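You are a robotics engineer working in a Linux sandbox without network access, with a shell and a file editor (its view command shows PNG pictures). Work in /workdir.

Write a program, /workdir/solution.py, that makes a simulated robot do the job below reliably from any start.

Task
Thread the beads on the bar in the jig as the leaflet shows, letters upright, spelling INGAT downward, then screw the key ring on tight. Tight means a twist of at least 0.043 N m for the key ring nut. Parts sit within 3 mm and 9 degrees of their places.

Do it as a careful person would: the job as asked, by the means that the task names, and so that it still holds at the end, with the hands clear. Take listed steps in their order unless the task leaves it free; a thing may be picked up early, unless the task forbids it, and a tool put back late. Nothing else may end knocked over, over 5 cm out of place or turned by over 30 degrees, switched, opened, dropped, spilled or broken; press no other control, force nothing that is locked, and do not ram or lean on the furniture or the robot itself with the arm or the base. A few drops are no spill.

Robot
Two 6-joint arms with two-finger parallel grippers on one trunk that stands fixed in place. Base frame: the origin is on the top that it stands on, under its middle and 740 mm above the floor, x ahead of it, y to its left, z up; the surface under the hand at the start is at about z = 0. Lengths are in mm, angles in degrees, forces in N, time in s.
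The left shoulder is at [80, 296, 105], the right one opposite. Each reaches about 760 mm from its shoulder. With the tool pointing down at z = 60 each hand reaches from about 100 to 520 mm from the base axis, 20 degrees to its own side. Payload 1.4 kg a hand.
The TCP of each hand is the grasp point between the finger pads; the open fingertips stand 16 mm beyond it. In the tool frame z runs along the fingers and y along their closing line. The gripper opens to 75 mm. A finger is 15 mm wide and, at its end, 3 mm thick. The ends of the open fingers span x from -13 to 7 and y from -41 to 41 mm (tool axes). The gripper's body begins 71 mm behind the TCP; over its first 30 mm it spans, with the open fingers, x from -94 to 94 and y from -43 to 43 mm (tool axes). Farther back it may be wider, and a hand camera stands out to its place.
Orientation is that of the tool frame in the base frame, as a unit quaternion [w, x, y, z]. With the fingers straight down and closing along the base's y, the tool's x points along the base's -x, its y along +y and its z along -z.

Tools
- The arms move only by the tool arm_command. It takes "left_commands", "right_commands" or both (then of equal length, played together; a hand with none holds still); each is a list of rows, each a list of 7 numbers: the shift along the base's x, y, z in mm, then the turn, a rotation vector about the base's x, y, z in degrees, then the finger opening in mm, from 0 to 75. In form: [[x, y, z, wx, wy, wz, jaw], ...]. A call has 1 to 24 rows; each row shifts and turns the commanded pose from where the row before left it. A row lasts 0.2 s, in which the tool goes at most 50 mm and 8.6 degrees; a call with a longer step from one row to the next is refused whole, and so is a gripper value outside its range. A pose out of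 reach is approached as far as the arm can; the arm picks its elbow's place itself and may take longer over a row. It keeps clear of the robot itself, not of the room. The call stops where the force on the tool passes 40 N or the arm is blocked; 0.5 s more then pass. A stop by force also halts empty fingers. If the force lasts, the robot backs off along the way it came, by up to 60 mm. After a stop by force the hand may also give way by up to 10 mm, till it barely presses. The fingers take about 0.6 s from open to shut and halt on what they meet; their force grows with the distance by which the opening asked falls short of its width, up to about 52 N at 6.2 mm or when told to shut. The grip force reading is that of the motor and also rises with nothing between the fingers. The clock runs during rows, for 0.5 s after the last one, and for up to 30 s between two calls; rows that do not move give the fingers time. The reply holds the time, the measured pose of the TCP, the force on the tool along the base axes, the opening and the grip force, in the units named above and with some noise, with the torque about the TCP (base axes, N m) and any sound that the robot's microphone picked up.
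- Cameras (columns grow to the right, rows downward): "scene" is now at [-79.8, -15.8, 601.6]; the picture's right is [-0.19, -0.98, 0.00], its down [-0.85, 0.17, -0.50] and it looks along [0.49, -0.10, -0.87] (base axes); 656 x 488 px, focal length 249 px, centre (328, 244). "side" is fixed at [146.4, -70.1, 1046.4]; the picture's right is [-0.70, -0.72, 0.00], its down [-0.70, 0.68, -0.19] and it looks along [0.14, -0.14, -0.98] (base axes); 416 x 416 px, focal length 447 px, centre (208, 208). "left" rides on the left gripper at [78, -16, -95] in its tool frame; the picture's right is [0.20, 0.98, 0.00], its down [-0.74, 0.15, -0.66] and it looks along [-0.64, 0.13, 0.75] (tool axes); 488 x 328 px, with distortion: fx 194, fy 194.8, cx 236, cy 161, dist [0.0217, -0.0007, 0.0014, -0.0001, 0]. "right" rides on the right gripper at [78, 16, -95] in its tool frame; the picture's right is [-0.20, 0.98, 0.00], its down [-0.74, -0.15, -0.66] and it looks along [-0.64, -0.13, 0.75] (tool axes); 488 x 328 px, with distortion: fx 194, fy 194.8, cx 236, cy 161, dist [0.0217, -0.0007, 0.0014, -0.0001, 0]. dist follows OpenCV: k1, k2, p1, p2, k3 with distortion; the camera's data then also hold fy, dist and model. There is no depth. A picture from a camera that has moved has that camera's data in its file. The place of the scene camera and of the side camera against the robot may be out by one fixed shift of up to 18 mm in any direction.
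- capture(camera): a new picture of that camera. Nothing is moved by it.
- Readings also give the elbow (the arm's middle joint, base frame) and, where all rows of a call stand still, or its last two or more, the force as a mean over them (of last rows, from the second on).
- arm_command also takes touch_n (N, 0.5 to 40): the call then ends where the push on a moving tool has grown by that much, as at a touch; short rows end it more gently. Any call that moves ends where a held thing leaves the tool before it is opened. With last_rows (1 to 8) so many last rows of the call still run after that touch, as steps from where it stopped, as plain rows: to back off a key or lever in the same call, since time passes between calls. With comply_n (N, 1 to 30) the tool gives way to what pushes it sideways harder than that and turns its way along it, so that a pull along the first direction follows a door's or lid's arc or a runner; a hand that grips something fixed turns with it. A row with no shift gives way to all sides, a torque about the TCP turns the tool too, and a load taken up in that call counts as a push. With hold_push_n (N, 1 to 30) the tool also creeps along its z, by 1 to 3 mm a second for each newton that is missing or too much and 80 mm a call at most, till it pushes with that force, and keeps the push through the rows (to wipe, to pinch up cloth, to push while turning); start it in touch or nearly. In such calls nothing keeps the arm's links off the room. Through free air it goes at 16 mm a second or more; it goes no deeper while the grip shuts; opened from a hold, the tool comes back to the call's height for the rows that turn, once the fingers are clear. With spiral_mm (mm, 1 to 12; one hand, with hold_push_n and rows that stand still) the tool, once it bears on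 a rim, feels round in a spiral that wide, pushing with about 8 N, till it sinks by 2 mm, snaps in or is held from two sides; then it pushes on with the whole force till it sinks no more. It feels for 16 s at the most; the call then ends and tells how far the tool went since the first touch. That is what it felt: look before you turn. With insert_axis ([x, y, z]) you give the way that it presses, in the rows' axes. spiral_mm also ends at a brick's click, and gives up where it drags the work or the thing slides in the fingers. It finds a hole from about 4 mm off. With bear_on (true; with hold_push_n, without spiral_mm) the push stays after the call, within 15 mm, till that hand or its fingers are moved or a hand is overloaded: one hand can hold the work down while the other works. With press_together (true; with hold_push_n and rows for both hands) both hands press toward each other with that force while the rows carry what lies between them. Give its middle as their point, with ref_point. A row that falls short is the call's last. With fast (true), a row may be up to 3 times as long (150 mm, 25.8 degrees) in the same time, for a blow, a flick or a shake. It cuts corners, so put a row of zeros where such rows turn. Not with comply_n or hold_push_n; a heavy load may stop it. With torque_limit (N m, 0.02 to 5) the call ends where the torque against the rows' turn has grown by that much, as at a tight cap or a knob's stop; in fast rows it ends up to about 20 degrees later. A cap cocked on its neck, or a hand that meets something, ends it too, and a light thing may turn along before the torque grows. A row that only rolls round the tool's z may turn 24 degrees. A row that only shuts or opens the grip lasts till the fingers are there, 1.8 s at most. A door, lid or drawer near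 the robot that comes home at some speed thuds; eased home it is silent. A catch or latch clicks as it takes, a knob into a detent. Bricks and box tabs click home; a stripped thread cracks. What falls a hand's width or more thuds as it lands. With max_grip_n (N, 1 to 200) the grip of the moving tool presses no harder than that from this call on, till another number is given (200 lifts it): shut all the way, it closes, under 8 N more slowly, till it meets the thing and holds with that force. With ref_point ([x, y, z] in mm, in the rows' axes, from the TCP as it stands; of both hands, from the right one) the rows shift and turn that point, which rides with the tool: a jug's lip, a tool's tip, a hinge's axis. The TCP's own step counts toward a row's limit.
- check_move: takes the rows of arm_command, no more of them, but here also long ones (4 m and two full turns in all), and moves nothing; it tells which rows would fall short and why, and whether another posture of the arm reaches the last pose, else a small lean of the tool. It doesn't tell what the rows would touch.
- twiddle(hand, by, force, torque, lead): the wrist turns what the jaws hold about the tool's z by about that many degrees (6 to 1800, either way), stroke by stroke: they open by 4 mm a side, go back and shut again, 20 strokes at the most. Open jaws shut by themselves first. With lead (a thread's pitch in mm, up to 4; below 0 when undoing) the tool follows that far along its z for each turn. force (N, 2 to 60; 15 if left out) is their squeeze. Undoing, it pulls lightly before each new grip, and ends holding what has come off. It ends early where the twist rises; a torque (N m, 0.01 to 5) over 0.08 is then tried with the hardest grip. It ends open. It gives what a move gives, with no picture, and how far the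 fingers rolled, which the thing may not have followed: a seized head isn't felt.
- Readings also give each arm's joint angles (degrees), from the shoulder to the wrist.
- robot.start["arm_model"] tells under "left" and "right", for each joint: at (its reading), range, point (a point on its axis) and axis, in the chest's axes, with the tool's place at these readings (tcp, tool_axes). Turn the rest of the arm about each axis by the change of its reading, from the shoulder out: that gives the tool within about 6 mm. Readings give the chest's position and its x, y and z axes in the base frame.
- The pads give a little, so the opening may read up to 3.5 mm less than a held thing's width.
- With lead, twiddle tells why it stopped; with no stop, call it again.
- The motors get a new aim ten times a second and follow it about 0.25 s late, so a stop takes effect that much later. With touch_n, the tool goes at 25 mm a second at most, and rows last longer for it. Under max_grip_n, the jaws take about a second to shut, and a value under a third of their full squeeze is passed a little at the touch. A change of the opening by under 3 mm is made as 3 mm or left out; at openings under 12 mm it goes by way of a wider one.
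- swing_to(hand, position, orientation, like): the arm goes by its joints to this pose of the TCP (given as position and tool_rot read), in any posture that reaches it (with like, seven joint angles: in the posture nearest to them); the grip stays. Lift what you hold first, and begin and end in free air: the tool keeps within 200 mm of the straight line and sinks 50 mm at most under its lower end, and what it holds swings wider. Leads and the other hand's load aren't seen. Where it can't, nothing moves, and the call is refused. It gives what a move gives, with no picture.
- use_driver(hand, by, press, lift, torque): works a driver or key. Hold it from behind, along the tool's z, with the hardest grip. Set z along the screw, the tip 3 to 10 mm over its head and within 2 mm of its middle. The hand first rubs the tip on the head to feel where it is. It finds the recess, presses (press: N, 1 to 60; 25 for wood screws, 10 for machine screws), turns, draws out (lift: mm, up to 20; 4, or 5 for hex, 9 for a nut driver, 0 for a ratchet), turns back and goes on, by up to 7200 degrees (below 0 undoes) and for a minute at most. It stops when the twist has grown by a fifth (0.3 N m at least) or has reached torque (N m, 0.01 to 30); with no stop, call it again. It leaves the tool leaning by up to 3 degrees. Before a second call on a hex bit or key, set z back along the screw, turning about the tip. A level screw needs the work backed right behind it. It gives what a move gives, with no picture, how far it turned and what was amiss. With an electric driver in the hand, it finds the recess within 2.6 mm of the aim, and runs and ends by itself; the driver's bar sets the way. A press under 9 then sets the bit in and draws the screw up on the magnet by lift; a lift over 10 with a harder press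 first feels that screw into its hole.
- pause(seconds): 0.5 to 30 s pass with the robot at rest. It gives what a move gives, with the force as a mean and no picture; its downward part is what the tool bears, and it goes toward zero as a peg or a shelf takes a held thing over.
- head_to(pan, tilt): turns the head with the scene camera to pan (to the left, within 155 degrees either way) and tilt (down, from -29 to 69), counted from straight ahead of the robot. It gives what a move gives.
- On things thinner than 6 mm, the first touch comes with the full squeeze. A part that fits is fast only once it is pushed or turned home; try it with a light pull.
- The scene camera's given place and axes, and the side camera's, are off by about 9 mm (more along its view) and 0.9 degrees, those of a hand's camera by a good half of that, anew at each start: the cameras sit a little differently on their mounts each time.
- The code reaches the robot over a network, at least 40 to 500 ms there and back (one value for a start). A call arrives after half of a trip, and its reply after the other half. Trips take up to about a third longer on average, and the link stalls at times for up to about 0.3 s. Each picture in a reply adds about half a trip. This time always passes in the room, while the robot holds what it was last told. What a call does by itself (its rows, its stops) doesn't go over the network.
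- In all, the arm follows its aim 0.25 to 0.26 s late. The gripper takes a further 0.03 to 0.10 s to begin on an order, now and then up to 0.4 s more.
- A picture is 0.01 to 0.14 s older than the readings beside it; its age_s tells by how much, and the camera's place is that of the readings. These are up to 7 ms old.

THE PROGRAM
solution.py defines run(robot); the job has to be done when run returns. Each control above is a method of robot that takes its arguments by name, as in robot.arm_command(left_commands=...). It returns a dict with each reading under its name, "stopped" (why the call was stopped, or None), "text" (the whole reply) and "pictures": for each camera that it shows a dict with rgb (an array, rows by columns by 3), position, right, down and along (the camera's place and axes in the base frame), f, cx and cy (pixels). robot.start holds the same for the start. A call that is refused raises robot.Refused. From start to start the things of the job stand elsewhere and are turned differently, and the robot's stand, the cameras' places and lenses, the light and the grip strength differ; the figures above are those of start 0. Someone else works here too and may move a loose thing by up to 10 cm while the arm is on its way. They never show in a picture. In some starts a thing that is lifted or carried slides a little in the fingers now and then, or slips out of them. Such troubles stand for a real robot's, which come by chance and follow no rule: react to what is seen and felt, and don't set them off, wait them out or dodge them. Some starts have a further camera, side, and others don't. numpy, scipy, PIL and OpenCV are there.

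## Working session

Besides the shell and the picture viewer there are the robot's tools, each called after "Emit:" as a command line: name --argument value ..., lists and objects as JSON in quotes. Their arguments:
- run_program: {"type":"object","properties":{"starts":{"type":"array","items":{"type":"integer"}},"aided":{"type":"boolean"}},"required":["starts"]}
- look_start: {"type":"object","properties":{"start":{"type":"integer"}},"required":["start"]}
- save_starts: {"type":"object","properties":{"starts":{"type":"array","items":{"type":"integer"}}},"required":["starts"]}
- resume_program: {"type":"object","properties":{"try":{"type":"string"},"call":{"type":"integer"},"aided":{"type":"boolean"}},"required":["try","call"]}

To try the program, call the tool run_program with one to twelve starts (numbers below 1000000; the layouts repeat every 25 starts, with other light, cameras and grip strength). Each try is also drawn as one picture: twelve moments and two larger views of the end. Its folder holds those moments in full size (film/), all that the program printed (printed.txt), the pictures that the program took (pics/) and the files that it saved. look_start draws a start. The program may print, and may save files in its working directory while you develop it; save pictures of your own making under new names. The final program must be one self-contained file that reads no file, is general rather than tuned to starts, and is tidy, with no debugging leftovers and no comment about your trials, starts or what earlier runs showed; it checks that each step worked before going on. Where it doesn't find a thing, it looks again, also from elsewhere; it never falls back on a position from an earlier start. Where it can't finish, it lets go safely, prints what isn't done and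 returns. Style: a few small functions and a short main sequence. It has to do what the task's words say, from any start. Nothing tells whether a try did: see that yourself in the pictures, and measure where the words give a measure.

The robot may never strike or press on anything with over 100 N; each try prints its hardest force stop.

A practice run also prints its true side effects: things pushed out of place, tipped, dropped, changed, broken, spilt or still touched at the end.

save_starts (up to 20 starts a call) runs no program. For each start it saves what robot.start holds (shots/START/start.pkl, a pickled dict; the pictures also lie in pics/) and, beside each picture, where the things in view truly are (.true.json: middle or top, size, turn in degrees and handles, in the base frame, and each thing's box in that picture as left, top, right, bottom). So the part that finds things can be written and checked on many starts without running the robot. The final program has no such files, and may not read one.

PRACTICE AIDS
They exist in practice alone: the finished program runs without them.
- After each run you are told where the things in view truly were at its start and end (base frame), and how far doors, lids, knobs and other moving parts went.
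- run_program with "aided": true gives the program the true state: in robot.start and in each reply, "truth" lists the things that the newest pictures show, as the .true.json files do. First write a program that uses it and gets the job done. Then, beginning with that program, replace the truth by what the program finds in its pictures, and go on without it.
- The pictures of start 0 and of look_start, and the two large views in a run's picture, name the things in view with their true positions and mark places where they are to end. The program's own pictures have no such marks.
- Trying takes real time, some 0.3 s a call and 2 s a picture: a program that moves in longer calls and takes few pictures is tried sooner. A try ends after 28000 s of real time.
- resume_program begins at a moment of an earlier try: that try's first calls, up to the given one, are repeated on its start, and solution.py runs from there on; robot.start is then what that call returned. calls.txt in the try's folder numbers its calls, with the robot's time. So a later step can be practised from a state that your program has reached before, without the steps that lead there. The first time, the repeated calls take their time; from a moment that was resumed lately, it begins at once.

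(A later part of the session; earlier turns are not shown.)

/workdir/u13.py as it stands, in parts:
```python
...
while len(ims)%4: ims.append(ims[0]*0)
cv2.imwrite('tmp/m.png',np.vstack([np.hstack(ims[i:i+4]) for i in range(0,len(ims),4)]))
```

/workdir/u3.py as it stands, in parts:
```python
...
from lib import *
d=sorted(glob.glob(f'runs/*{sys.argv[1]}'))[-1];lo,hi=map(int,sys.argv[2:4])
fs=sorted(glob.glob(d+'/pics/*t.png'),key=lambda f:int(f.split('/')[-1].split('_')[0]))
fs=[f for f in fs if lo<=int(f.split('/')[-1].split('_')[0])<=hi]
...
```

Emit:
run_program --starts '[313,314,315,316,317,319]'

```text
start 313: the program ran to its end; ended at 1210 s after 479 calls; force stops 0; side effects: none; picture: runs/053_start313/film.png
truly, at the start (base frame, mm): red flower bead middle [453.0, -339.0, 15.0], turned -26.0 degrees; purple letter bead middle [402.0, -129.0, 15.0], turned 108.0 degrees; blue letter bead middle [390.0, -287.0, 15.0], turned 45.0 degrees; green letter bead middle [320.0, -276.0, 15.0], turned 148.0 degrees; yellow letter bead middle [279.0, 42.0, 15.0], turned 34.0 degrees; pink letter bead middle [550.0, -216.0, 15.0], turned 178.0 degrees; white round bead middle [183.0, -120.0, 15.0], turned -137.0 degrees; key ring nut middle [562.0, -338.0, 15.0], turned 138.0 degrees; charm bar middle [354.0, -205.0, 76.0], turned -45.0 degrees; teal letter bead middle [513.0, -272.0, 15.0], turned -55.0 degrees; bead board middle [368.0, -191.0, 15.0], turned -45.0 degrees; orange letter bead middle [336.0, -88.0, 15.0], turned -48.0 degrees; bead charm leaflet middle [623.0, -74.0, 133.0], turned -38.0 degrees
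truly, at the end (base frame, mm): red flower bead middle [354.0, -205.0, 42.0], turned -45.0 degrees; purple letter bead middle [353.0, -206.0, 56.0], turned 135.0 degrees; blue letter bead middle [353.0, -206.0, 70.0], turned 42.0 degrees; green letter bead middle [353.0, -206.0, 84.0], turned -138.0 degrees; yellow letter bead middle [353.0, -206.0, 98.0], turned 42.0 degrees; pink letter bead middle [353.0, -205.0, 112.0], turned -141.0 degrees; white round bead middle [353.0, -205.0, 126.0], turned -148.0 degrees; key ring nut middle [354.0, -205.0, 154.0], turned 175.0 degrees; charm bar middle [354.0, -205.0, 76.0], turned -48.0 degrees; bead board middle [368.0, -191.0, 15.0], turned -45.0 degrees; orange letter bead middle [336.0, -88.0, 15.0], turned -48.0 degrees; teal letter bead middle [513.0, -272.0, 15.0], turned -55.0 degrees
The beads are on the bar and the key ring is tight.

start 314: the program ran to its end; ended at 1345 s after 518 calls; force stops 0; side effects: none; picture: runs/053_start314/film.png
truly, at the start (base frame, mm): red flower bead middle [476.0, -288.0, 15.0], turned -21.0 degrees; purple letter bead middle [170.0, -175.0, 7.0], turned 106.0 degrees; blue letter bead middle [254.0, -210.0, 15.0], turned -118.0 degrees; green letter bead middle [471.0, -109.0, 7.0], turned -64.0 degrees; yellow letter bead middle [427.0, -344.0, 15.0], turned -3.0 degrees; pink letter bead middle [383.0, -197.0, 15.0], turned 123.0 degrees; white round bead middle [234.0, -121.0, 15.0], turned -60.0 degrees; key ring nut middle [460.0, -159.0, 15.0], turned -71.0 degrees; teal letter bead middle [477.0, -237.0, 15.0], turned -55.0 degrees; charm bar middle [318.0, -170.0, 76.0], turned -45.0 degrees; bead board middle [332.0, -156.0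, 15.0], turned -45.0 degrees; orange letter bead middle [301.0, -53.0, 15.0], turned -48.0 degrees; bead charm leaflet middle [509.0, 31.0, 133.0], turned -46.0 degrees
truly, at the end (base frame, mm): red flower bead middle [318.0, -170.0, 42.0], turned -44.0 degrees; purple letter bead middle [319.0, -170.0, 56.0], turned 136.0 degrees; blue letter bead middle [318.0, -170.0, 70.0], turned -45.0 degrees; green letter bead middle [319.0, -170.0, 84.0], turned -136.0 degrees; yellow letter bead middle [318.0, -170.0, 98.0], turned 46.0 degrees; pink letter bead middle [318.0, -170.0, 112.0], turned -134.0 degrees; white round bead middle [318.0, -170.0, 126.0], turned -51.0 degrees; key ring nut middle [318.0, -170.0, 154.0], turned -166.0 degrees; charm bar middle [318.0, -170.0, 76.0], turned -47.0 degrees; bead board middle [332.0, -156.0, 15.0], turned -45.0 degrees; orange letter bead middle [301.0, -53.0, 15.0], turned -48.0 degrees; bead charm leaflet middle [509.0, 31.0, 133.0], turned -46.0 degrees; teal letter bead middle [477.0, -237.0, 15.0], turned -55.0 degrees
The beads are on the bar and the key ring is tight.

start 315: the program ran to its end; ended at 761 s after 285 calls; force stops 0; side effects: none; picture: runs/053_start315/film.png
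truly, at the start (base frame, mm): red flower bead middle [428.0, -334.0, 15.0], turned -104.0 degrees; purple letter bead middle [342.0, -62.0, 15.0], turned -162.0 degrees; blue letter bead middle [528.0, -247.0, 15.0], turned -127.0 degrees; green letter bead middle [138.0, 21.0, 15.0], turned 44.0 degrees; yellow letter bead middle [339.0, -257.0, 15.0], turned -157.0 degrees; pink letter bead middle [383.0, -106.0, 15.0], turned 160.0 degrees; white round bead middle [254.0, 40.0, 15.0], turned 26.0 degrees; key ring nut middle [585.0, -310.0, 7.0], turned 138.0 degrees; teal letter bead middle [477.0, -237.0, 15.0], turned -55.0 degrees; charm bar middle [318.0, -170.0, 76.0], turned -45.0 degrees; bead board middle [332.0, -156.0, 15.0], turned -45.0 degrees; orange letter bead middle [301.0, -53.0, 15.0], turned -48.0 degrees; bead charm leaflet middle [542.0, -23.0, 133.0], turned -46.0 degrees
truly, at the end (base frame, mm): red flower bead middle [319.0, -170.0, 42.0], turned -105.0 degrees; purple letter bead middle [318.0, -169.0, 56.0], turned -133.0 degrees; blue letter bead middle [318.0, -169.0, 70.0], turned -133.0 degrees; green letter bead middle [318.0, -170.0, 84.0], turned -43.0 degrees; yellow letter bead middle [318.0, -170.0, 98.0], turned -131.0 degrees; pink letter bead middle [318.0, -170.0, 112.0], turned -133.0 degrees; white round bead middle [318.0, -170.0, 126.0], turned 33.0 degrees; key ring nut middle [585.0, -310.0, 7.0], turned 138.0 degrees; charm bar middle [318.0, -170.0, 76.0], turned -45.0 degrees; bead board middle [332.0, -156.0, 15.0], turned -45.0 degrees; orange letter bead middle [301.0, -53.0, 15.0], turned -48.0 degrees; teal letter bead middle [477.0, -237.0, 15.0], turned -55.0 degrees
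Trying again: the key ring does not lie still.
Trying again: the key ring is not to be found.
Trying again: there is no way to take the key ring.
Trying again: the key ring is not to be found.
Not done (the key ring does not get to the bar). Still to be put on: key ring.

start 316: the program ran to its end; ended at 1185 s after 513 calls; force stops 0; side effects: none; picture: runs/053_start316/film.png
truly, at the start (base frame, mm): red flower bead middle [141.0, -33.0, 15.0], turned 126.0 degrees; purple letter bead middle [436.0, 220.0, 15.0], turned -7.0 degrees; blue letter bead middle [373.0, 13.0, 15.0], turned -62.0 degrees; green letter bead middle [349.0, 134.0, 15.0], turned -33.0 degrees; yellow letter bead middle [396.0, 225.0, 15.0], turned 24.0 degrees; pink letter bead middle [251.0, 81.0, 15.0], turned 151.0 degrees; white round bead middle [495.0, 43.0, 7.0], turned 109.0 degrees; key ring nut middle [60.0, -100.0, 15.0], turned 15.0 degrees; orange letter bead middle [407.0, 88.0, 15.0], turned -138.0 degrees; teal letter bead middle [223.0, -88.0, 15.0], turned -145.0 degrees; charm bar middle [290.0, 71.0, 76.0], turned -135.0 degrees; bead board middle [304.0, 57.0, 15.0], turned -135.0 degrees; bead charm leaflet middle [551.0, -89.0, 133.0], turned -129.0 degrees
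truly, at the end (base frame, mm): red flower bead middle [290.0, 70.0, 42.0], turned 162.0 degrees; purple letter bead middle [289.0, 71.0, 56.0], turned -46.0 degrees; blue letter bead middle [290.0, 71.0, 70.0], turned 46.0 degrees; green letter bead middle [290.0, 71.0, 84.0], turned -46.0 degrees; yellow letter bead middle [290.0, 71.0, 98.0], turned 45.0 degrees; pink letter bead middle [290.0, 71.0, 112.0], turned 133.0 degrees; white round bead middle [290.0, 70.0, 126.0], turned 127.0 degrees; key ring nut middle [290.0, 71.0, 154.0], turned -44.0 degrees; charm bar middle [290.0, 71.0, 76.0], turned -138.0 degrees; teal letter bead middle [223.0, -88.0, 15.0], turned -145.0 degrees; bead board middle [304.0, 57.0, 15.0], turned -135.0 degrees; orange letter bead middle [407.0, 88.0, 15.0], turned -138.0 degrees
The green bead may sit askew: it does not follow the fingers.
The beads are on the bar and the key ring is tight.

start 317: the program ran to its end; ended at 1192 s after 529 calls; force stops 0; side effects: none; picture: runs/053_start317/film.png
truly, at the start (base frame, mm): red flower bead middle [420.0, -232.0, 15.0], turned 170.0 degrees; purple letter bead middle [194.0, -200.0, 15.0], turned 131.0 degrees; blue letter bead middle [412.0, -422.0, 15.0], turned 53.0 degrees; green letter bead middle [334.0, -315.0, 15.0], turned -114.0 degrees; yellow letter bead middle [150.0, -148.0, 15.0], turned -137.0 degrees; pink letter bead middle [319.0, -88.0, 15.0], turned -60.0 degrees; white round bead middle [286.0, -57.0, 15.0], turned -68.0 degrees; key ring nut middle [238.0, -259.0, 15.0], turned 105.0 degrees; teal letter bead middle [442.0, -272.0, 15.0], turned -55.0 degrees; charm bar middle [283.0, -205.0, 76.0], turned -45.0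 degrees; bead board middle [297.0, -191.0, 15.0], turned -45.0 degrees; orange letter bead middle [265.0, -88.0, 15.0], turned -48.0 degrees; bead charm leaflet middle [524.0, -12.0, 133.0], turned -46.0 degrees
truly, at the end (base frame, mm): red flower bead middle [283.0, -206.0, 42.0], turned -172.0 degrees; purple letter bead middle [283.0, -205.0, 56.0], turned -141.0 degrees; blue letter bead middle [283.0, -205.0, 70.0], turned 40.0 degrees; green letter bead middle [282.0, -205.0, 84.0], turned -141.0 degrees; yellow letter bead middle [282.0, -205.0, 98.0], turned -140.0 degrees; pink letter bead middle [282.0, -205.0, 112.0], turned -50.0 degrees; white round bead middle [282.0, -205.0, 126.0], turned -77.0 degrees; key ring nut middle [283.0, -205.0, 154.0], turned -164.0 degrees; charm bar middle [283.0, -205.0, 76.0], turned -48.0 degrees; bead board middle [297.0, -191.0, 15.0], turned -45.0 degrees; teal letter bead middle [442.0, -272.0, 15.0], turned -55.0 degrees; orange letter bead middle [265.0, -89.0, 15.0], turned -48.0 degrees; bead charm leaflet middle [524.0, -12.0, 133.0], turned -46.0 degrees
The beads are on the bar and the key ring is tight.

start 319: the program ran to its end; ended at 978 s after 420 calls; force stops 0; side effects: none; picture: runs/053_start319/film.png
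truly, at the start (base frame, mm): red flower bead middle [429.0, -124.0, 15.0], turned 110.0 degrees; purple letter bead middle [319.0, -153.0, 15.0], turned 132.0 degrees; blue letter bead middle [512.0, -359.0, 15.0], turned -166.0 degrees; green letter bead middle [165.0, -13.0, 15.0], turned -60.0 degrees; yellow letter bead middle [201.0, -71.0, 15.0], turned 141.0 degrees; pink letter bead middle [479.0, -226.0, 15.0], turned -127.0 degrees; white round bead middle [235.0, -169.0, 7.0], turned -44.0 degrees; key ring nut middle [407.0, -289.0, 15.0], turned 27.0 degrees; teal letter bead middle [513.0, -202.0, 15.0], turned -55.0 degrees; charm bar middle [354.0, -134.0, 76.0], turned -45.0 degrees; bead board middle [368.0, -120.0, 15.0], turned -45.0 degrees; orange letter bead middle [336.0, -18.0, 15.0], turned -48.0 degrees; bead charm leaflet middle [592.0, 61.0, 133.0], turned -44.0 degrees
truly, at the end (base frame, mm): red flower bead middle [354.0, -135.0, 42.0], turned 136.0 degrees; purple letter bead middle [353.0, -135.0, 56.0], turned 131.0 degrees; blue letter bead middle [353.0, -134.0, 70.0], turned -136.0 degrees; green letter bead middle [354.0, -135.0, 84.0], turned -47.0 degrees; yellow letter bead middle [353.0, -135.0, 98.0], turned 134.0 degrees; pink letter bead middle [353.0, -135.0, 112.0], turned -136.0 degrees; white round bead middle [354.0, -135.0, 126.0], turned -47.0 degrees; key ring nut middle [354.0, -134.0, 154.0], turned -166.0 degrees; charm bar middle [354.0, -134.0, 76.0], turned -47.0 degrees; bead board middle [368.0, -120.0, 15.0], turned -45.0 degrees; teal letter bead middle [513.0, -202.0, 15.0], turned -55.0 degrees
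The beads are on the bar and the key ring is tight.
```

```bash
cd /workdir && export OMP_NUM_THREADS=1 && cat src/65_find.py && ls runs/053_start315/pics | grep png | sort -n | tail -50 | tr '\n' ' '; tail -70 runs/053_start315/calls.txt | tr '\n' ';'
```

```text
# ---------------------------------------------------------------- finding the parts

SURVEY = [(0, -20), (-70, -60), (-220, -60), (-220, 60), (-70, 60), (70, 60), (220, 60), (220, -60), (70, -60)]
FOLDED = [-25, 110, 80, 0, 0]
SEEN, CLEAR, SURE = 0.7, 1.2, 1.5


def calibrate(bench, arm):
    """Looks all over the board, so that the arm learns its errors; gives the views."""
    arm.jaw, views = 75.0, []
    for count, spot in enumerate(SURVEY * 3):
        with suppress(Trouble):
            views.append(bench.look_at(arm, [*spot, 0], 230 if arm.fixes else 300))
            if count + 1 >= len(SURVEY) and len(arm.fixes) > 3:
                arm.tips = find_fingertips(arm.brightest)
                arm.calibrate()
                return [view for view in views + [bench.look(arm)] if view.fixed]
    raise Trouble("the %s hand's camera does not find the board's grid" % arm.side)


def recognise(bench, part, view, place, perch=0):
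    """How well a part shows near a place in a view, and its pose there. Of pale parts, the likelier wins."""
    def match(one):
        sighted = sighting(view, one, place)
        found = fit(one, place, perch, [sighted], bench.dice)
        return support(one, found, sighted), found

    shows, found = match(part)
    if part.colour not in TINTS and SEEN < shows < 2:
        rivals = [one for one in bench.parts[bench.threaded:] if one.colour not in TINTS and one is not part]
        shows *= all(match(one)[0] < max(shows, SURE) for one in rivals)
    return shows, found


def locate(bench, part, views):
    """Sets a part's pose if it shows in one of the views."""
    spots = sorted((blob for view in views for blob in blobs(view, part)), key=lambda blob: -blob[0])
    best = SEEN
    for _, place, view in spots[:8]:
        shows, found = recognise(bench, part, view, place)
        if shows > best:
            best, part.sightings, part.perch = shows, [], 0
            part.put(found)
        if best > SURE:
            break
    return best > SEEN


def leave_leaflet(bench, arm):
    """Draws a hand that stands close beside the leaflet out sideways, so that it cannot hook its edge."""
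    centres, radii = arm.balls(arm.q, arm.jaw)
    if (bench.leaflet_gap(centres) - radii).min() < 0:
        outward = X * np.sign((arm.tool() - bench.leaflet)[0, 3])
        arm.glide(shifted(arm.tool(), 90 * outward + 30 * Z))


def fold(bench, arm):
    """Folds an arm up, turned as far outward as the wall allows."""
    for pan in (50, 0, -20):
        folded = np.r_[pan * np.sign(arm.foot[1, 3]), FOLDED]
        if abs(arm.q - folded).max() < 6:
            return
        with suppress(Trouble):
            if bench.clearance(arm, folded, 75) > 30:
                return bench.travel(arm, folded)


def get_ready(bench, arm):
    """Folds the other arm away; the first time, calibrates this one and notes where the parts lie."""
    fold(bench, bench.other(arm))
    if arm.tips is None:
        views = calibrate(bench, arm)
        for part in bench.parts[bench.threaded:]:
            locate(bench, part, views)


def examine(bench, part, view):
    """Fits a part's pose to a new view, and to the last ones unless it has moved; tells how well it shows."""
    shows, found = recognise(bench, part, view, part.pose[:3, 3], part.perch)
    if shows < SEEN:
        return 0
    sighted = sighting(view, part, found[:3, 3])
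    still = norm((found - part.pose)[:3, 3]) < 4 or support(part, part.pose, sighted) > 0.3 * shows
    part.sightings = (part.sightings[-3:] if still else []) + [sighted]
    if part.sightings[1:]:
        found = fit(part, (found + part.pose)[:3, 3] / 2, part.perch, part.sightings, bench.dice)
    part.put(found)
    return shows


def is_gone(part, view):
    return part.pose is None or evidence(part, part.pose[None], sighting(view, part, part.pose[:3, 3]))[0, 0] < -0.25


def note_others(bench, part, view):
    """Looks for those other parts that are no longer where they were, or cannot be since this one lies there."""
    for other in bench.parts[bench.threaded + 1:]:
        if is_gone(other, view):
            locate(bench, other, [view])
        if other.pose is not None and cdist(other.balls()[0], part.balls()[0]).min() < 9:
            other.pose = None


def note_perch(part, sights):
    """Raises a part to where two lines of sight cross, if that is well over the ground: it lies on something."""
    eyes, places = np.swapaxes(sights, 0, 1)
    shares = np.linalg.lstsq((places - eyes).T * [1, -1], eyes[1] - eyes[0], rcond=None)[0]
    one, other = eyes + shares[:, None] * (places - eyes)
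    crossed = pose(part.pose[:3, :3], (one + other) / 2)
    perch = (crossed - part.grounded(crossed))[2, 3]
    if norm(one - other) < 3 and 7 < perch < 25 and norm(eyes[1] - eyes[0]) > 60:
        part.pose, part.perch, part.sightings = crossed, perch, []


def inspect(bench, arm, part):
    """Looks closely at a part from two sides, following it if it lies elsewhere; tells how well it shows."""
    part.sightings, best, sights = [], 0, []
    for aside in (-45, 45, 0, -70, 70):
        view = bench.look_at(arm, part.pose[:3, 3], 150, aside, 18 if part.shape == "cube" else 0)
        shows = examine(bench, part, view)
        best = max(best, shows)
        if shows and part.sightings[1:]:
            note_others(bench, part, view)
            break
        if shows or locate(bench, part, [view]):
            sights.append([view.pose[:3, 3], part.pose[:3, 3]])
            if sights[1:] and not part.perch:
                note_perch(part, sights[-2:])
        elif aside >= 0 and not part.sightings:
            break
    return best if part.sightings else 0


def find(bench, arm, part):
    """Gets a close look at a part; where it is not, searches in ever wider circles.

    A faint likeness is accepted only after all places were searched for a clear one.
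    """
    last = np.zeros(3) if part.pose is None else part.pose[:3, 3] * [1, 1, 0]
    spots = sorted(lattice(span(-360, 360, 120), [-170, -60, 50, 130], [0]), key=lambda spot: norm(spot - last))
    for need, spot in itertools.product((CLEAR, SEEN), [last] + spots):
        with suppress(Trouble):
            if part.pose is not None and inspect(bench, arm, part) > need:
                return
        part.pose = None
        with suppress(Trouble):
            locate(bench, part, [bench.look_at(arm, spot, 250)])
    raise Trouble("the %s is not to be found" % part.name)


148_right.png 151_right.png 153_right.png 157_right.png 162_right.png 164_right.png 177_right.png 181_right.png 184_right.png 186_right.png 189_right.png 194_right.png 197_right.png 200_right.png 208_right.png 211_right.png 214_right.png 217_right.png 220_right.png 224_right.png 228_right.png 230_right.png 240_right.png 242_right.png 245_right.png 248_right.png 250_right.png 253_right.png 258_right.png 260_right.png 270_right.png 274_right.png 276_right.png 278_right.png 280_right.png 284_right.png 287_right.png 289_right.png 298_left.png 300_left.png 302_left.png 304_left.png 307_left.png 309_left.png 311_left.png 313_left.png 316_left.png 317_left.png 320_left.png 322_left.png 216 531.4 s arm_command;217 532.7 s arm_command;218 533.0 s capture;219 535.3 s arm_command;220 535.6 s capture;221 537.9 s arm_command;222 539.7 s arm_command;223 541.5 s arm_command;224 543.4 s arm_command;225 545.3 s arm_command;226 547.2 s arm_command;227 548.7 s arm_command;228 551.4 s arm_command;229 554.4 s arm_command;230 554.8 s capture;231 560.8 s arm_command;232 562.0 s arm_command;233 562.3 s capture;234 569.4 s arm_command;235 569.7 s capture;236 579.9 s arm_command;237 580.3 s capture;238 588.8 s arm_command;239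 589.2 s capture;240 593.3 s arm_command;241 596.3 s arm_command;242 596.7 s capture;243 600.2 s arm_command;244 603.1 s arm_command;245 603.5 s capture;246 610.8 s arm_command;247 611.1 s capture;248 615.3 s arm_command;249 616.6 s arm_command;250 619.2 s arm_command;251 634.1 s arm_command;252 640.4 s arm_command;253 646.1 s arm_command;254 648.8 s arm_command;255 649.1 s capture;256 653.3 s arm_command;257 653.6 s capture;258 658.9 s arm_command;259 659.3 s capture;260 662.8 s arm_command;261 663.2 s capture;262 668.1 s arm_command;263 668.4 s capture;264 672.9 s arm_command;265 673.4 s capture;266 678.3 s arm_command;267 678.6 s capture;268 683.2 s arm_command;269 683.6 s capture;270 689.6 s arm_command;271 691.5 s arm_command;272 691.9 s capture;273 692.4 s capture;274 707.8 s arm_command;275 708.1 s capture;276 713.6 s arm_command;277 713.9 s capture;278 718.5 s arm_command;279 721.3 s arm_command;280 727.2 s arm_command;281 733.0 s arm_command;282 734.4 s arm_command;283 750.4 s arm_command;284 756.0 s arm_command;285 760.6 s arm_command;
```

View /workdir/runs/053_start315/film.png

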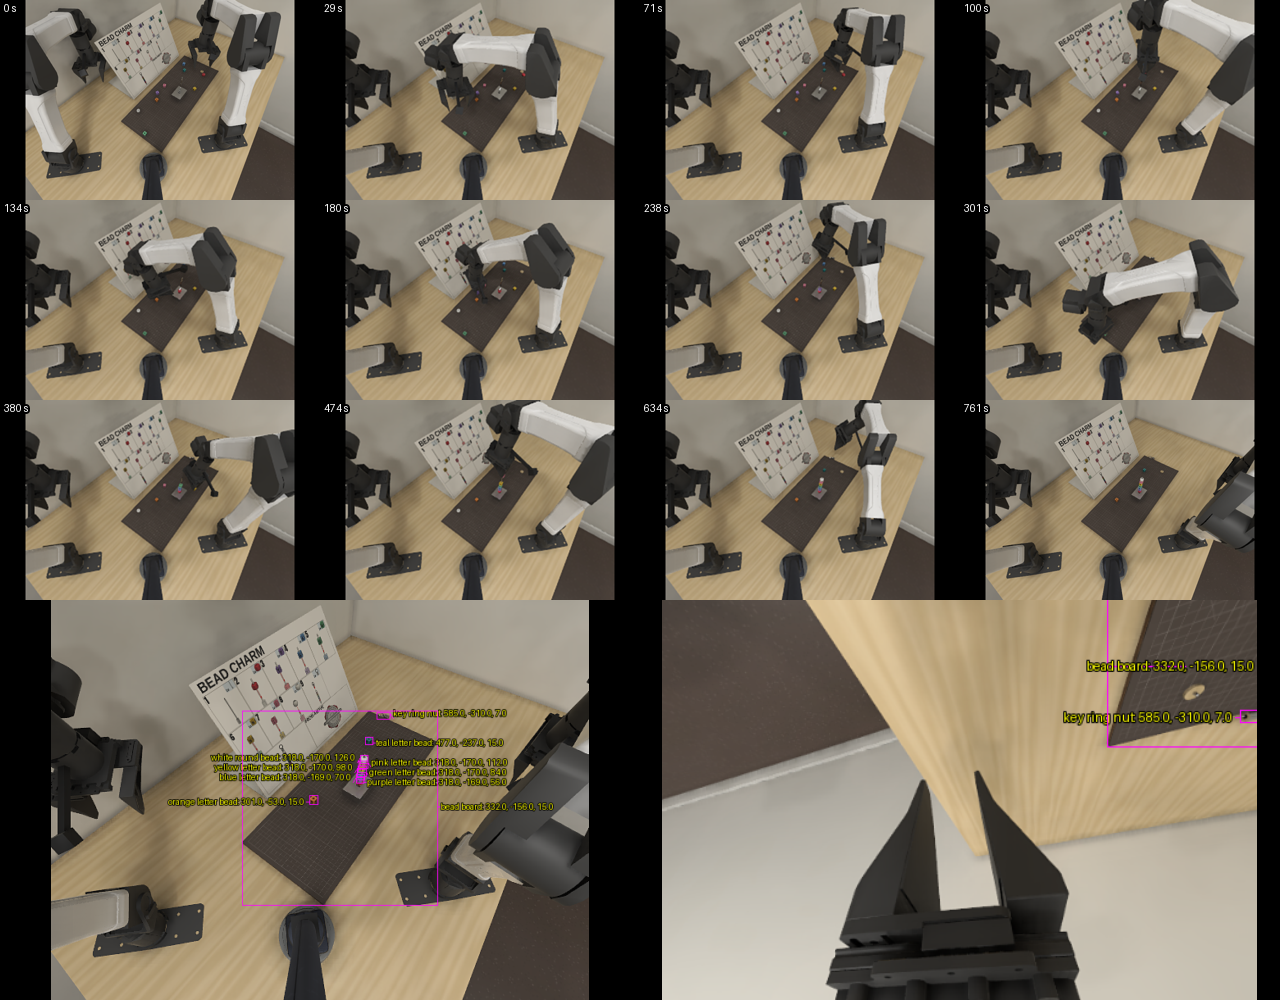

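```bash
cd /workdir && cat src/55_sight.py; sed -n 99,140p src/50_parts.py
```

```text
# ---------------------------------------------------------------- parts in pictures

# Logarithms of red and of blue over green, less those of the board, as real and imaginary part.
TINTS = {"red": 0.84 + 0.15j, "purple": 0.09 + 0.45j, "blue": -0.39 + 0.31j, "green": -0.5 - 0.19j,
         "yellow": 0.06 - 0.82j, "pink": 0.37 + 0.19j, "orange": 0.34 - 0.5j, "teal": -0.83 + 0.06j}


def disc(radius):
    return cv2.getStructuringElement(cv2.MORPH_ELLIPSE, (2 * int(radius) + 1,) * 2)


def peaks(image, where, size):
    """How far the pixels of one region rise over all that is larger than a disc of that size there."""
    image = cv2.GaussianBlur(image, (0, 0), 0.5)
    lowest = cv2.erode(np.where(where, cv2.medianBlur(image, 5), 9), disc(size))
    return np.where(where, image - cv2.dilate(np.where(where, lowest, -9), disc(size)), np.nan)


def likeness(view, part, far):
    """For each pixel, from -1 to 1, how much it looks like a part at this distance."""
    if part.colour in TINTS:
        ratio = view.tint / TINTS[part.colour]
        nearest = view.colours == list(TINTS).index(part.colour)
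        like = np.clip(5 * (ratio.real - abs(ratio.imag) / 2 - 0.42), -1, nearest)
        return np.where(view.hidden, np.maximum(like, 0), like).astype(np.float32)
    size = 13 * view.lens[0, 0] / far
    light = peaks(view.grey, view.board, size) / 0.14 - 2.3
    bluish = peaks(view.tint.imag - view.tint.real, view.table, size) / 0.04 - 2.5
    plain = 10 * (0.25 - abs(view.tint + 0.05))
    return np.nan_to_num(np.clip(np.minimum(np.fmax(light, bluish), plain), -1, 1)).astype(np.float32)


def wires(view, size):
    """For each pixel, from 0 to 1, how much it stands out as part of a line thinner than that size."""
    plain = cv2.medianBlur(np.uint8(view.rgb), 2 * int(size) + 3) + 8.0
    thin = norm(np.log((view.rgb + 8) / plain), axis=2) * np.where(view.table, 8, 4) * ~view.clutter
    return np.where(view.hidden, np.nan, cv2.GaussianBlur(np.clip(thin - 0.3, 0, 1), (0, 0), 0.6))


def sighting(view, part, place):
    """A view, with the images that poses of a part near a place are matched to.

    They hold the likeness, the dark marks or the wires, and the edges' strength with their direction doubled.
    """
    far = norm(view.pose[:3, 3] - place)
    size = min(3 * view.lens[0, 0] / far, 9)
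    marks = wires(view, size) if part.shape == "nut" else cv2.morphologyEx(view.grey, cv2.MORPH_BLACKHAT, disc(size))
    level = np.nan_to_num(view.sample(view.grey, place + lattice(*[[-4, 0, 4]] * 3))).mean()
    down, right = np.gradient(view.rgb / np.exp(level), axis=(0, 1))
    edges = ((right + 1j * down) ** 2).mean(2) + 1e-9
    edges *= np.log1p(5 * np.sqrt(abs(edges))) / abs(edges) * ~view.clutter
    return view, np.float32(np.dstack([likeness(view, part, far), marks, edges.real, edges.imag]))


def along_edges(loops, sighted):
    """How strongly closed lines in space run along edges in a picture, on average."""
    view, images = sighted
    sides = np.roll(loops, -1, -2) - loops
    edges = view.sample(images, loops + np.multiply.outer([1, 3, 5], sides) / 6)[..., 2:].mean(0) @ [1, 1j]
    ways = (view.pixels(loops + sides) - view.pixels(loops)) @ [1, 1j] + 1e-9
    return -np.nansum((edges * abs(ways) ** 3 / ways ** 2).real, -1) / abs(ways).sum(-1)


def along_ring(poses, sighted, unseen):
    """How much more wire shows along the key ring than around it; what is out of sight counts as told."""
    view, images = sighted
    radial = (RING - RING_HEIGHT * Z) / RING_RADIUS
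    aside = np.cross(np.cross(Y, radial), apply(inv(poses), view.pose[:3, 3])[:, None])
    aside *= np.sign((aside * radial).sum(-1, keepdims=True)) / norm(aside, axis=-1, keepdims=True)
    on, around = (view.sample(images, apply(poses, RING + by * aside))[..., 1] for by in (0, 3.5))
    return (np.nan_to_num(on, nan=unseen) - np.nan_to_num(around)).mean(1)


def evidence(part, poses, sighted):
    """How well a picture bears out each pose: by colour, by outline, and by hole and letters or by ring."""
    view, images = sighted
    points = apply(poses, part.points)
    like, marks = np.moveaxis(view.sample(images, points)[..., :2], -1, 0)
    eyes = apply(inv(poses), view.pose[:3, 3])
    eyes /= norm(eyes, axis=1, keepdims=True)
    slant, ups = eyes @ part.normals.T, poses[:, 2, :3]
    areas = np.maximum(slant, 0) / part.width ** 2
    if part.shape == "nut":
        mirrored = 2 * slant * (ups @ part.normals.T) - (eyes * ups).sum(1, keepdims=True)
        areas *= np.clip(1 + 1.5 * mirrored, 0.2, 1)
        detail = 2 * along_ring(poses, sighted, 0.35)
    else:
        detail = 20 * np.nansum(areas * (part.pattern * np.minimum(marks, 0.8) - 0.03 * part.dark), 1)
    farthest = (view.pixels(points) @ circle(1, 0, 28)[:, :2].T).argmax(1)
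    rim = 1.5 * along_edges(np.take_along_axis(points, farthest[..., None], 1), sighted)
    return np.array([np.nansum(areas * like * (1 - part.dark), 1), rim, detail])


def legibility(part, found, view):
    """How well a part's hole and letters show in a pose, on the faces that the camera sees squarely."""
    grid, total = lattice([7], *[span(-5, 5, 0.5)] * 2) * [1, 1, -1], 0
    for frame, image in part.faces:
        eye = apply(inv(found @ frame), view.pose[:3, 3])
        squarely = eye[0] / norm(eye) - 0.4
        patch = view.sample(view.grey, apply(found @ frame, grid)).reshape(21, 21).T
        if squarely > 0 and not np.isnan(patch).any():
            match = cv2.matchTemplate(-patch, image[40:121:5, 40:121:5], cv2.TM_CCOEFF_NORMED)
            total += 6 * squarely * (match.max() - 0.6)
    return total


def support(part, found, sighted):
    """How well a part shows in a pose: about 2 if clearly, about 0 if not at all."""
    colour, rim, detail = evidence(part, found[None], sighted)[:, 0]
    if part.shape == "nut":
        return 0.7 * (colour + rim) + 6 * (along_ring(found[None], sighted, 0)[0] - 0.28)
    return min(colour + rim + detail, 5 * colour)


def fit(part, place, perch, sightings, dice):
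    """The pose near a place, so high over the ground, that fits some pictures best."""
    def worth(tries):
        return np.array([sum(evidence(part, some, sighted).sum(0) for sighted in sightings) for some in tries])

    places, poses = place + lattice(*[span(-4, 4, 2)] * 2, [0]), []
    for lie in part.lies:
        tries = part.grounded(pose(spin(Z, np.arange(0, 360, 10))[:, None] @ lie, places), perch)
        poses.append(tries.reshape(-1, 4, 4)[worth(tries).argmax()])
    poses = np.array(poses)
    scores = worth([poses])[0]
    for step in np.geomspace(1.2, 0.15, 7):
        steps = dice.normal(0, step, (30, len(poses), 6)) * (dice.random((30, len(poses), 6)) < 0.7)
        tries = part.grounded(moved(poses, steps * [1, 1, 0, 0, 0, 6]), perch)
        gains = np.vstack([scores, worth(tries.reshape(6, -1, 4, 4)).reshape(30, -1)])
        poses, scores = np.vstack([[poses], tries])[gains.argmax(0), range(len(poses))], gains.max(0)
    if part.shape == "cube":
        poses = (poses[:, None] @ CUBE_TURNS).reshape(-1, 4, 4)
    scores = worth([poses])[0] + 0.03 * poses[:, 2, 2] * (1 if part.pose is None else part.pose[2, 2])
    if part.shape != "nut":
        scores += [sum(legibility(part, one, view) for view, _ in sightings) for one in poses]
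    return poses[scores.argmax()]


def blobs(view, part):
    """The likeliest places on the ground for a part in a view, each with a score."""
    xs, ys = span(-450, 450, 3), span(-300, 240, 3)
    places = lattice(xs, ys, [7])
    places[:, 2] += ground(places)
    like = likeness(view, part, max(100, 0.9 * view.pose[2, 3]))
    like[view.clutter | view.jig & (like <= 0)] = -1
    seen = np.nan_to_num(view.sample(like, places), nan=-1).reshape(len(xs), len(ys))
    way = view.pose[:3, 3] - places
    score = cv2.GaussianBlur(seen, (0, 0), 1.4).ravel() + 0.5 * way[:, 2] / norm(way, axis=1) - norm(way, axis=1) / 800
    found = []
    while len(found) < 3 and score.max() > 0:
        found.append((score.max(), places[score.argmax()], view))
        score[norm(places - found[-1][1], axis=1) < 25] = -1
    return found


        tips = turn(axes * (angles / (norm(axes, axis=-1) + 1e-9))[..., None])
        return self.grounded(pose(tips @ poses[..., :3, :3], poses[..., :3, 3])), angles

    def grounded(self, poses, perch=0):
        """The poses, moved up or down till the part rests so high over the board or the table."""
        points = apply(poses, self.hull)
        return shifted(poses, np.multiply.outer((ground(points) - points[..., 2]).max(-1) + perch, Z))

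    def put(self, found):
        """Takes a pose: among those that look alike, the nearest to the last."""
        poses, last = found @ self.alike, np.eye(4) if self.pose is None else self.pose
        self.pose = poses[((poses * last)[:, :3, :3].sum((1, 2)) + 9 * (poses[:, 2, 2] > -0.7)).argmax()]

    def grasps(self, pitches):
        """Poses of the tool in the part's frame."""
        step = {"cube": 90, "flower": 30}.get(self.shape, 15)
        grasps = facing(*lattice(np.arange(0, 360, step), pitches).T)
        if self.shape != "nut":
            return grasps
        grasps = shifted(grasps, -1.5 * Z * abs(grasps[:, :1, 1]))
        x, y, z = np.moveaxis(apply(inv(grasps), RING), -1, 0)
        return grasps[~((abs(y) > 5) & (z < 18) & (x < 8.5) & (x > 0.65 * z - 18)).any(1)]
```

```bash
cd /workdir && export OMP_NUM_THREADS=1 && cat src/70_plan.py src/80_handle.py
```

```text
# ---------------------------------------------------------------- planning

Plan = namedtuple("Plan", "ease grasp jaw end threads", defaults=[-np.inf, None, None, None, False])
NEXT_PITCHES = ([15, 20, 25], [-45, 55], [-135, 140])
HOVER = 40 * Z
FINGER_END = lattice([-6, 7], [-15, 15], [16.5])
SPARE, EASY = 13, 2
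# Beads are set this many degrees ahead of square, since tightening turns the bar a little in the jig.
LEAD = 2


def raised(part, grasps):
    """Grasps of a part where it lies, moved up as far as the fingertips need to clear the ground."""
    tips = apply(part.pose @ grasps, FINGER_END)
    lack = (ground(part.pose[:3, 3]) + part.perch + 1.5 - tips[..., 2]).max(-1)
    return inv(part.pose) @ shifted(part.pose @ grasps, np.outer(np.maximum(lack, 0), Z))


def reach_ease(bench, arm, part, tools, jaw):
    """How easily an arm comes down to poses with its fingers around a part."""
    ease = np.full(tools.shape[:-2], -99.0)
    for rise in (0, 0.5, 1):
        some = (tools[..., 2, 2] < -0.4) & (abs(tools[..., 2, 1]) < 0.6) & ((ease > 0) | (rise == 0))
        if some.any():
            now = bench.ease(arm, shifted(tools[some], rise * HOVER), jaw, part)
            ease[some] = np.minimum(now, ease[some]) if rise else now
    for failed in bench.failed_grasps:
        ease -= 4 * (norm((tools - failed) * [40, 40, 40, 1], axis=(-2, -1)) < 25)
    return ease - 20 * abs(tools[..., 2, 1])


def plan_threading(bench, arm, part):
    """The best way to take an upright part to the bar's tip."""
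    if part.pose[2, 2] < 0.999 or arm is not bench.arms[0]:
        return Plan()
    jaw = part.width + SPARE
    grasps = raised(part, part.grasps(span(20, 25, 5) if part.shape == "nut" else span(10, 35, 5)))
    taking = reach_ease(bench, arm, part, part.pose @ grasps, jaw)
    step = {"cube": 90, "flower": 60}.get(part.shape, 30)
    ends = pose(spin(Z, range(LEAD, 360, step)), [*BAR, BAR_TOP + 7])
    tools = ends[:, None] @ grasps
    giving = np.minimum(*(bench.ease(arm, shifted(tools, rise * Z), jaw, "bar") for rise in (22, -7)))
    ease = np.minimum(taking, giving)
    end, grasp = np.unravel_index((ease - 9 * abs(grasps[:, 2, 0])).argmax(), ease.shape)
    return Plan(ease[end, grasp], grasps[grasp], jaw, ends[end], True)


def free_spots(bench, arm, part):
    """Roomy places on the board, near to the arm that threads and within this arm's reach."""
    spots = lattice(span(-240, 240, 20), span(-85, 85, 17), [BOARD_TOP + 7])
    far, main = (norm(spots[:, :2] - one.stand[:2, 3], axis=1) for one in (arm, bench.arms[0]))
    room = np.minimum(bench.gaps(spots, arm, part), norm(spots[:, :2] - BAR, axis=1) - 50)
    worth = np.minimum(room, 45) - 0.1 * abs(main - 320) - 0.2 * np.maximum(far - 400, 0)
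    return spots[np.argsort(worth + bench.dice.normal(0, 4, len(spots)))[-14:]]


def plan_setting_down(bench, arm, part, grasps, taking, jaw, flips):
    """The best move to a pose on the board that is at most so many flips from upright."""
    picked, pitch = lattice(np.flatnonzero(taking > EASY * (taking > EASY).any()), span(-40, 45, 5)).T
    if not len(picked):
        return Plan()
    grasps, taking = grasps[picked.astype(int)], taking[picked.astype(int)]
    rests, tipping = part.resting(facing(0 * pitch, pitch) @ inv(grasps))
    chance = 8.0 ** -part.flips(rests) * ((tipping < 16) & (part.flips(rests) <= flips)) + 1e-9
    tries = bench.dice.choice(len(pitch), 1500, p=chance / chance.sum())
    places = bench.dice.choice(free_spots(bench, arm, part), len(tries))
    heading = arm.heading(places) + bench.dice.uniform(-115, 115, len(tries))
    grasps, tipping = grasps[tries], tipping[tries]
    ends = shifted(part.grounded(facing(heading, pitch[tries], places) @ inv(grasps)), 0.7 * Z)
    ease = np.minimum(taking[tries], reach_ease(bench, arm, part, ends @ grasps, jaw))
    rests, worth = part.resting(ends)[0], ease - 200
    for count, pitches in enumerate(NEXT_PITCHES):
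        some = np.flatnonzero((part.flips(rests) == count) & (ease > 0))
        some = some[np.argsort(0.2 * tipping[some] - ease[some])[:40]]
        if len(some):
            tools = rests[some, None] @ part.grasps(np.union1d(pitches, np.add(pitches, 180 * part.reversible)))
            then = reach_ease(bench, bench.arms[0], part, tools, part.width + SPARE).max(1)
            worth[some] = (ease[some] + then - 0.2 * tipping[some] - 30 * count
                           - 70 * (np.minimum(ease[some], then - 1) < EASY))
    best = worth.argmax()
    return Plan(ease[best], grasps[best], jaw, ends[best])


def plan_moving(bench, arm, part):
    """The best way to take a part by its sides and set it down nearer to upright."""
    jaw = part.width + SPARE
    grasps = part.grasps(span(-175, 180, 5))
    tools = part.pose @ grasps
    grasps = raised(part, grasps[(abs(tools[:, 2, 1]) < 0.35) & (tools[:, 2, 2] < -0.4)])
    grasps = np.vstack([grasps, inv(part.pose) @ shifted(part.pose @ grasps, 2 * Z)])
    taking = reach_ease(bench, arm, part, part.pose @ grasps, jaw) - np.repeat([0, 3], len(grasps) // 2)
    return plan_setting_down(bench, arm, part, grasps, taking, jaw, part.flips(part.pose))


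def plan_pinching(bench, arm, part):
    """The best way to pinch a part that is hard to get at from any side, and move it to more room."""
    pitch, aside, higher = lattice(span(-40, 45, 5), [-4, 0, 4], [0, 3]).T
    best = (-np.inf,)
    for heading in range(0, 360, 10):
        along, across = spin(Z, heading).T[:2]
        points = part.hull @ part.pose[:3, :3].T
        reach = points[abs(points @ along) < 8] @ across
        middle = part.pose[:3, 3] + across * (reach.max() + reach.min()) / 2
        tools = facing(heading + 0 * pitch, pitch, middle + np.outer(aside, along) + np.outer(higher, Z))
        jaw = np.ptp(reach) + SPARE - 4
        taking = reach_ease(bench, arm, part, tools, jaw) - abs(aside) / 4 - higher / 3
        askew = 1 - abs(across @ part.pose[:3, :3]).max()
        if taking.max() - 5 * askew > best[0] and (part.shape != "nut" or askew < 0.02):
            best = taking.max() - 5 * askew, inv(part.pose) @ tools, taking, jaw
    return plan_setting_down(bench, arm, part, *best[1:], 2) if best[1:] else Plan()


def best_plan(bench, arm, part):
    """The most direct plan that is easy enough, or else the easiest."""
    plans = []
    for planner in (plan_threading, plan_moving, plan_pinching):
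        plans.append(planner(bench, arm, part))
        if plans[-1].ease > EASY:
            break
    plan = max(plans, key=lambda plan: plan.ease)
    if plan.ease <= 0:
        raise Trouble("there is no way to take the " + part.name)
    return plan


# ---------------------------------------------------------------- handling

AROUND, OVER_TIP, ON_BAR = np.array([[1.2, 1.2, 1.2, 2.5, 2.5, 4], [0.6, 0.6, 1.5, 3, 3, 5], [1, 1, 1.5, 3, 3, 5]])
TRIES_AT_TIP = 1.3 * np.array([0 * X, X, -X, Y, -Y])


def approach(bench, arm, part, plan):
    """Brings the open fingers down over a part; tells whether the plan still suits what shows from there."""
    planned, arm.jaw = part.pose, plan.jaw
    bench.travel(arm, arm.joints(shifted(planned @ plan.grasp, HOVER)))
    for rise in (8, None):
        view = bench.look(arm)
        if not examine(bench, part, view) and is_gone(part, view):
            raise Trouble("the %s has moved" % part.name)
        if part.shape == "round":
            part.put(part.pose @ pose(spin(Z, turn_of(inv(part.pose) @ planned)[2])))
        if norm(change(planned, part.pose) / np.repeat([6, 14], 3)) > 1:
            arm.glide(shifted(planned @ plan.grasp, HOVER))
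            return False
        if rise:
            arm.glide(shifted(part.pose @ plan.grasp, rise * Z))
    return True


def take(bench, arm, part, plan):
    """Grips the part between the fingers and lifts it."""
    if arm.settle(part.pose @ plan.grasp, AROUND) > 2.5:
        raise Trouble("the fingers do not get around the " + part.name)
    opening = arm.grip(0)
    if not arm.holds() or plan.threads and abs(opening + 0.6 - part.width) > 1.5:
        raise Trouble("the fingers do not close well on the " + part.name)
    bench.look(arm)
    held = inv(arm.tool()) @ part.pose
    held[:3, :3] = turn(np.degrees(np.cross(held[:3, :3] @ plan.grasp[:3, 1], Y))) @ held[:3, :3]
    held[1, 3] = inv(plan.grasp)[1, 3]
    arm.load, arm.held, part.pose, part.sightings, part.perch = part, held, None, [], 0
    if not arm.glide(shifted(arm.tool(), HOVER)):
        raise Trouble("the %s did not come up" % part.name)


def carry(bench, arm, goal):
    """Takes the part in the fingers to a pose, and gets the hand's bearings there."""
    bench.travel(arm, arm.joints(goal @ inv(arm.held)))
    bench.look(arm)
    if not arm.holds():
        raise Trouble("the %s slipped out" % arm.load.name)


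def release(arm, jaw, rise):
    arm.grip(jaw)
    arm.load = None
    arm.glide(shifted(arm.tool(), rise * Z))


def set_down(bench, arm, plan):
    part = arm.load
    end = shifted(part.grounded(plan.end @ plan.grasp @ arm.held), 0.5 * Z)
    carry(bench, arm, shifted(end, HOVER))
    arm.glide(shifted(end, 6 * Z) @ inv(arm.held))
    bench.look(arm)
    arm.settle(end, np.array([4, 4, 1, 3, 3, 6]), arm.held, tries=3)
    part.put(part.resting(arm.tool() @ arm.held)[0])
    release(arm, plan.jaw, HOVER[2])


def slip_over_tip(arm, end, depths):
    """Lowers the part in the fingers on the bar's tip; tells whether it sinks so deep."""
    bottom = arm.held @ pose(at=-7 * Z)
    arm.settle(shifted(end, -4.5 * Z), OVER_TIP, bottom)
    for depth in depths:
        goal = shifted(end, -(7 + depth) * Z)
        if arm.settle(goal, ON_BAR, bottom, tries=3) > 9 or (arm.tool() @ bottom - goal)[2, 3] > 2.2:
            return False
    return True


def thread(bench, arm, plan):
    """Slips the part in the fingers over the bar's tip, feeling for its hole, and lets it go."""
    part = arm.load
    carry(bench, arm, shifted(plan.end, 16 * Z))
    for offset in TRIES_AT_TIP @ spin(Z, -arm.heading(BAR)):
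        arm.glide(shifted(plan.end, offset + 8 * Z) @ inv(arm.held))
        bench.look(arm)
        if slip_over_tip(arm, shifted(plan.end, offset), [4] if part.shape == "nut" else [4, 10]):
            part.put(arm.tool() @ arm.held)
            return release(arm, plan.jaw, 38)
        if not arm.holds():
            break
    raise Trouble("the %s does not go on the bar" % part.name)


def free_hand(bench, arm):
    """After a mishap, puts down what a hand holds and takes it up out of the way."""
    part = arm.load
    for rise in (25, 0, 0):
        with suppress(Trouble):
            if part and arm.holds():
                arm.glide(shifted(arm.tool(), rise * Z))
                grasps, jaw = inv(arm.held)[None], arm.opening + SPARE
                return set_down(bench, arm, plan_setting_down(bench, arm, part, grasps, np.array([8.0]), jaw, 2))
    if arm.load:
        part.put(part.resting(arm.tool() @ arm.held)[0])
    with suppress(Trouble):
        release(arm, max(arm.jaw, 30), 25)


def pick_up(bench, arm, part):
    """Gets a part into the fingers; gives the plan by which it is held."""
    for _ in range(3):
        plan = best_plan(bench, arm, part)
        tool = part.pose @ plan.grasp
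        try:
            if approach(bench, arm, part, plan):
                take(bench, arm, part, plan)
                return plan
        except Trouble:
            bench.failed_grasps.append(tool)
            raise
    raise Trouble("the %s does not lie still" % part.name)


def choose_arm(bench, part, mishaps):
    """The arm that threads; but after each two mishaps the other one, unless it stands too far off."""
    arm, helper = bench.arms
    place = np.zeros(2) if part.pose is None else part.pose[:2, 3]
    return helper if mishaps % 3 == 2 and norm(place - helper.stand[:2, 3]) < 600 else arm


def bring_to_bar(bench, part):
    """Works on a part, setting it upright if need be, till it has left the fingers over the bar's tip."""
    mishaps = 0
    for _ in range(16):
        arm = choose_arm(bench, part, mishaps)
        try:
            get_ready(bench, arm)
            find(bench, arm, part)
            plan = pick_up(bench, arm, part)
            (thread if plan.threads else set_down)(bench, arm, plan)
            mishaps = 0
        except Trouble as trouble:
            print("Trying again: %s." % trouble)
            mishaps += 1
            free_hand(bench, arm)
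        if part.pose is None and mishaps > 3:
            break
        if part.pose is not None and norm(part.pose[:2, 3] - BAR) < 10:
            return
    raise Trouble("the %s does not get to the bar" % part.name)
```

```bash
cd /workdir && export OMP_NUM_THREADS=1 && cat > u14.py <<'E'
# u14.py RUN lo hi: full hand pictures, half size
import sys,glob,cv2,numpy as np
d=sorted(glob.glob(f'runs/*{sys.argv[1]}'))[-1];lo,hi=map(int,sys.argv[2:4])
fs=sorted(glob.glob(d+'/pics/*t.png'),key=lambda f:int(f.split('/')[-1].split('_')[0]))
fs=[f for f in fs if lo<=int(f.split('/')[-1].split('_')[0])<=hi]
ims=[]
for f in fs[:12]:
    im=cv2.imread(f).copy();n=f.split('/')[-1][:-4]
    cv2.putText(im,n,(2,12),0,0.45,(0,255,255));ims.append(im)
while len(ims)%3: ims.append(ims[0]*0)
cv2.imwrite('tmp/m.png',np.vstack([np.hstack(ims[i:i+3]) for i in range(0,len(ims),3)]))
E
python3 u14.py 053_start315 268 290; python3 - <<'E'
import glob
fs=sorted(glob.glob('/workdir/runs/053_start315/pics/*.png'),key=lambda f:int(f.split('/')[-1].split('_')[0]))
print(len(fs),[f.split('/')[-1] for f in fs[-30:]])
print(sum('capture' in l for l in open('/workdir/runs/053_start315/calls.txt')))
E
```

```text
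90 ['228_right.png', '230_right.png', '240_right.png', '242_right.png', '245_right.png', '248_right.png', '250_right.png', '253_right.png', '258_right.png', '260_right.png', '270_right.png', '274_right.png', '276_right.png', '278_right.png', '280_right.png', '284_right.png', '287_right.png', '289_right.png', '298_left.png', '300_left.png', '302_left.png', '304_left.png', '307_left.png', '309_left.png', '311_left.png', '313_left.png', '316_left.png', '317_left.png', '320_left.png', '322_left.png']
86
```

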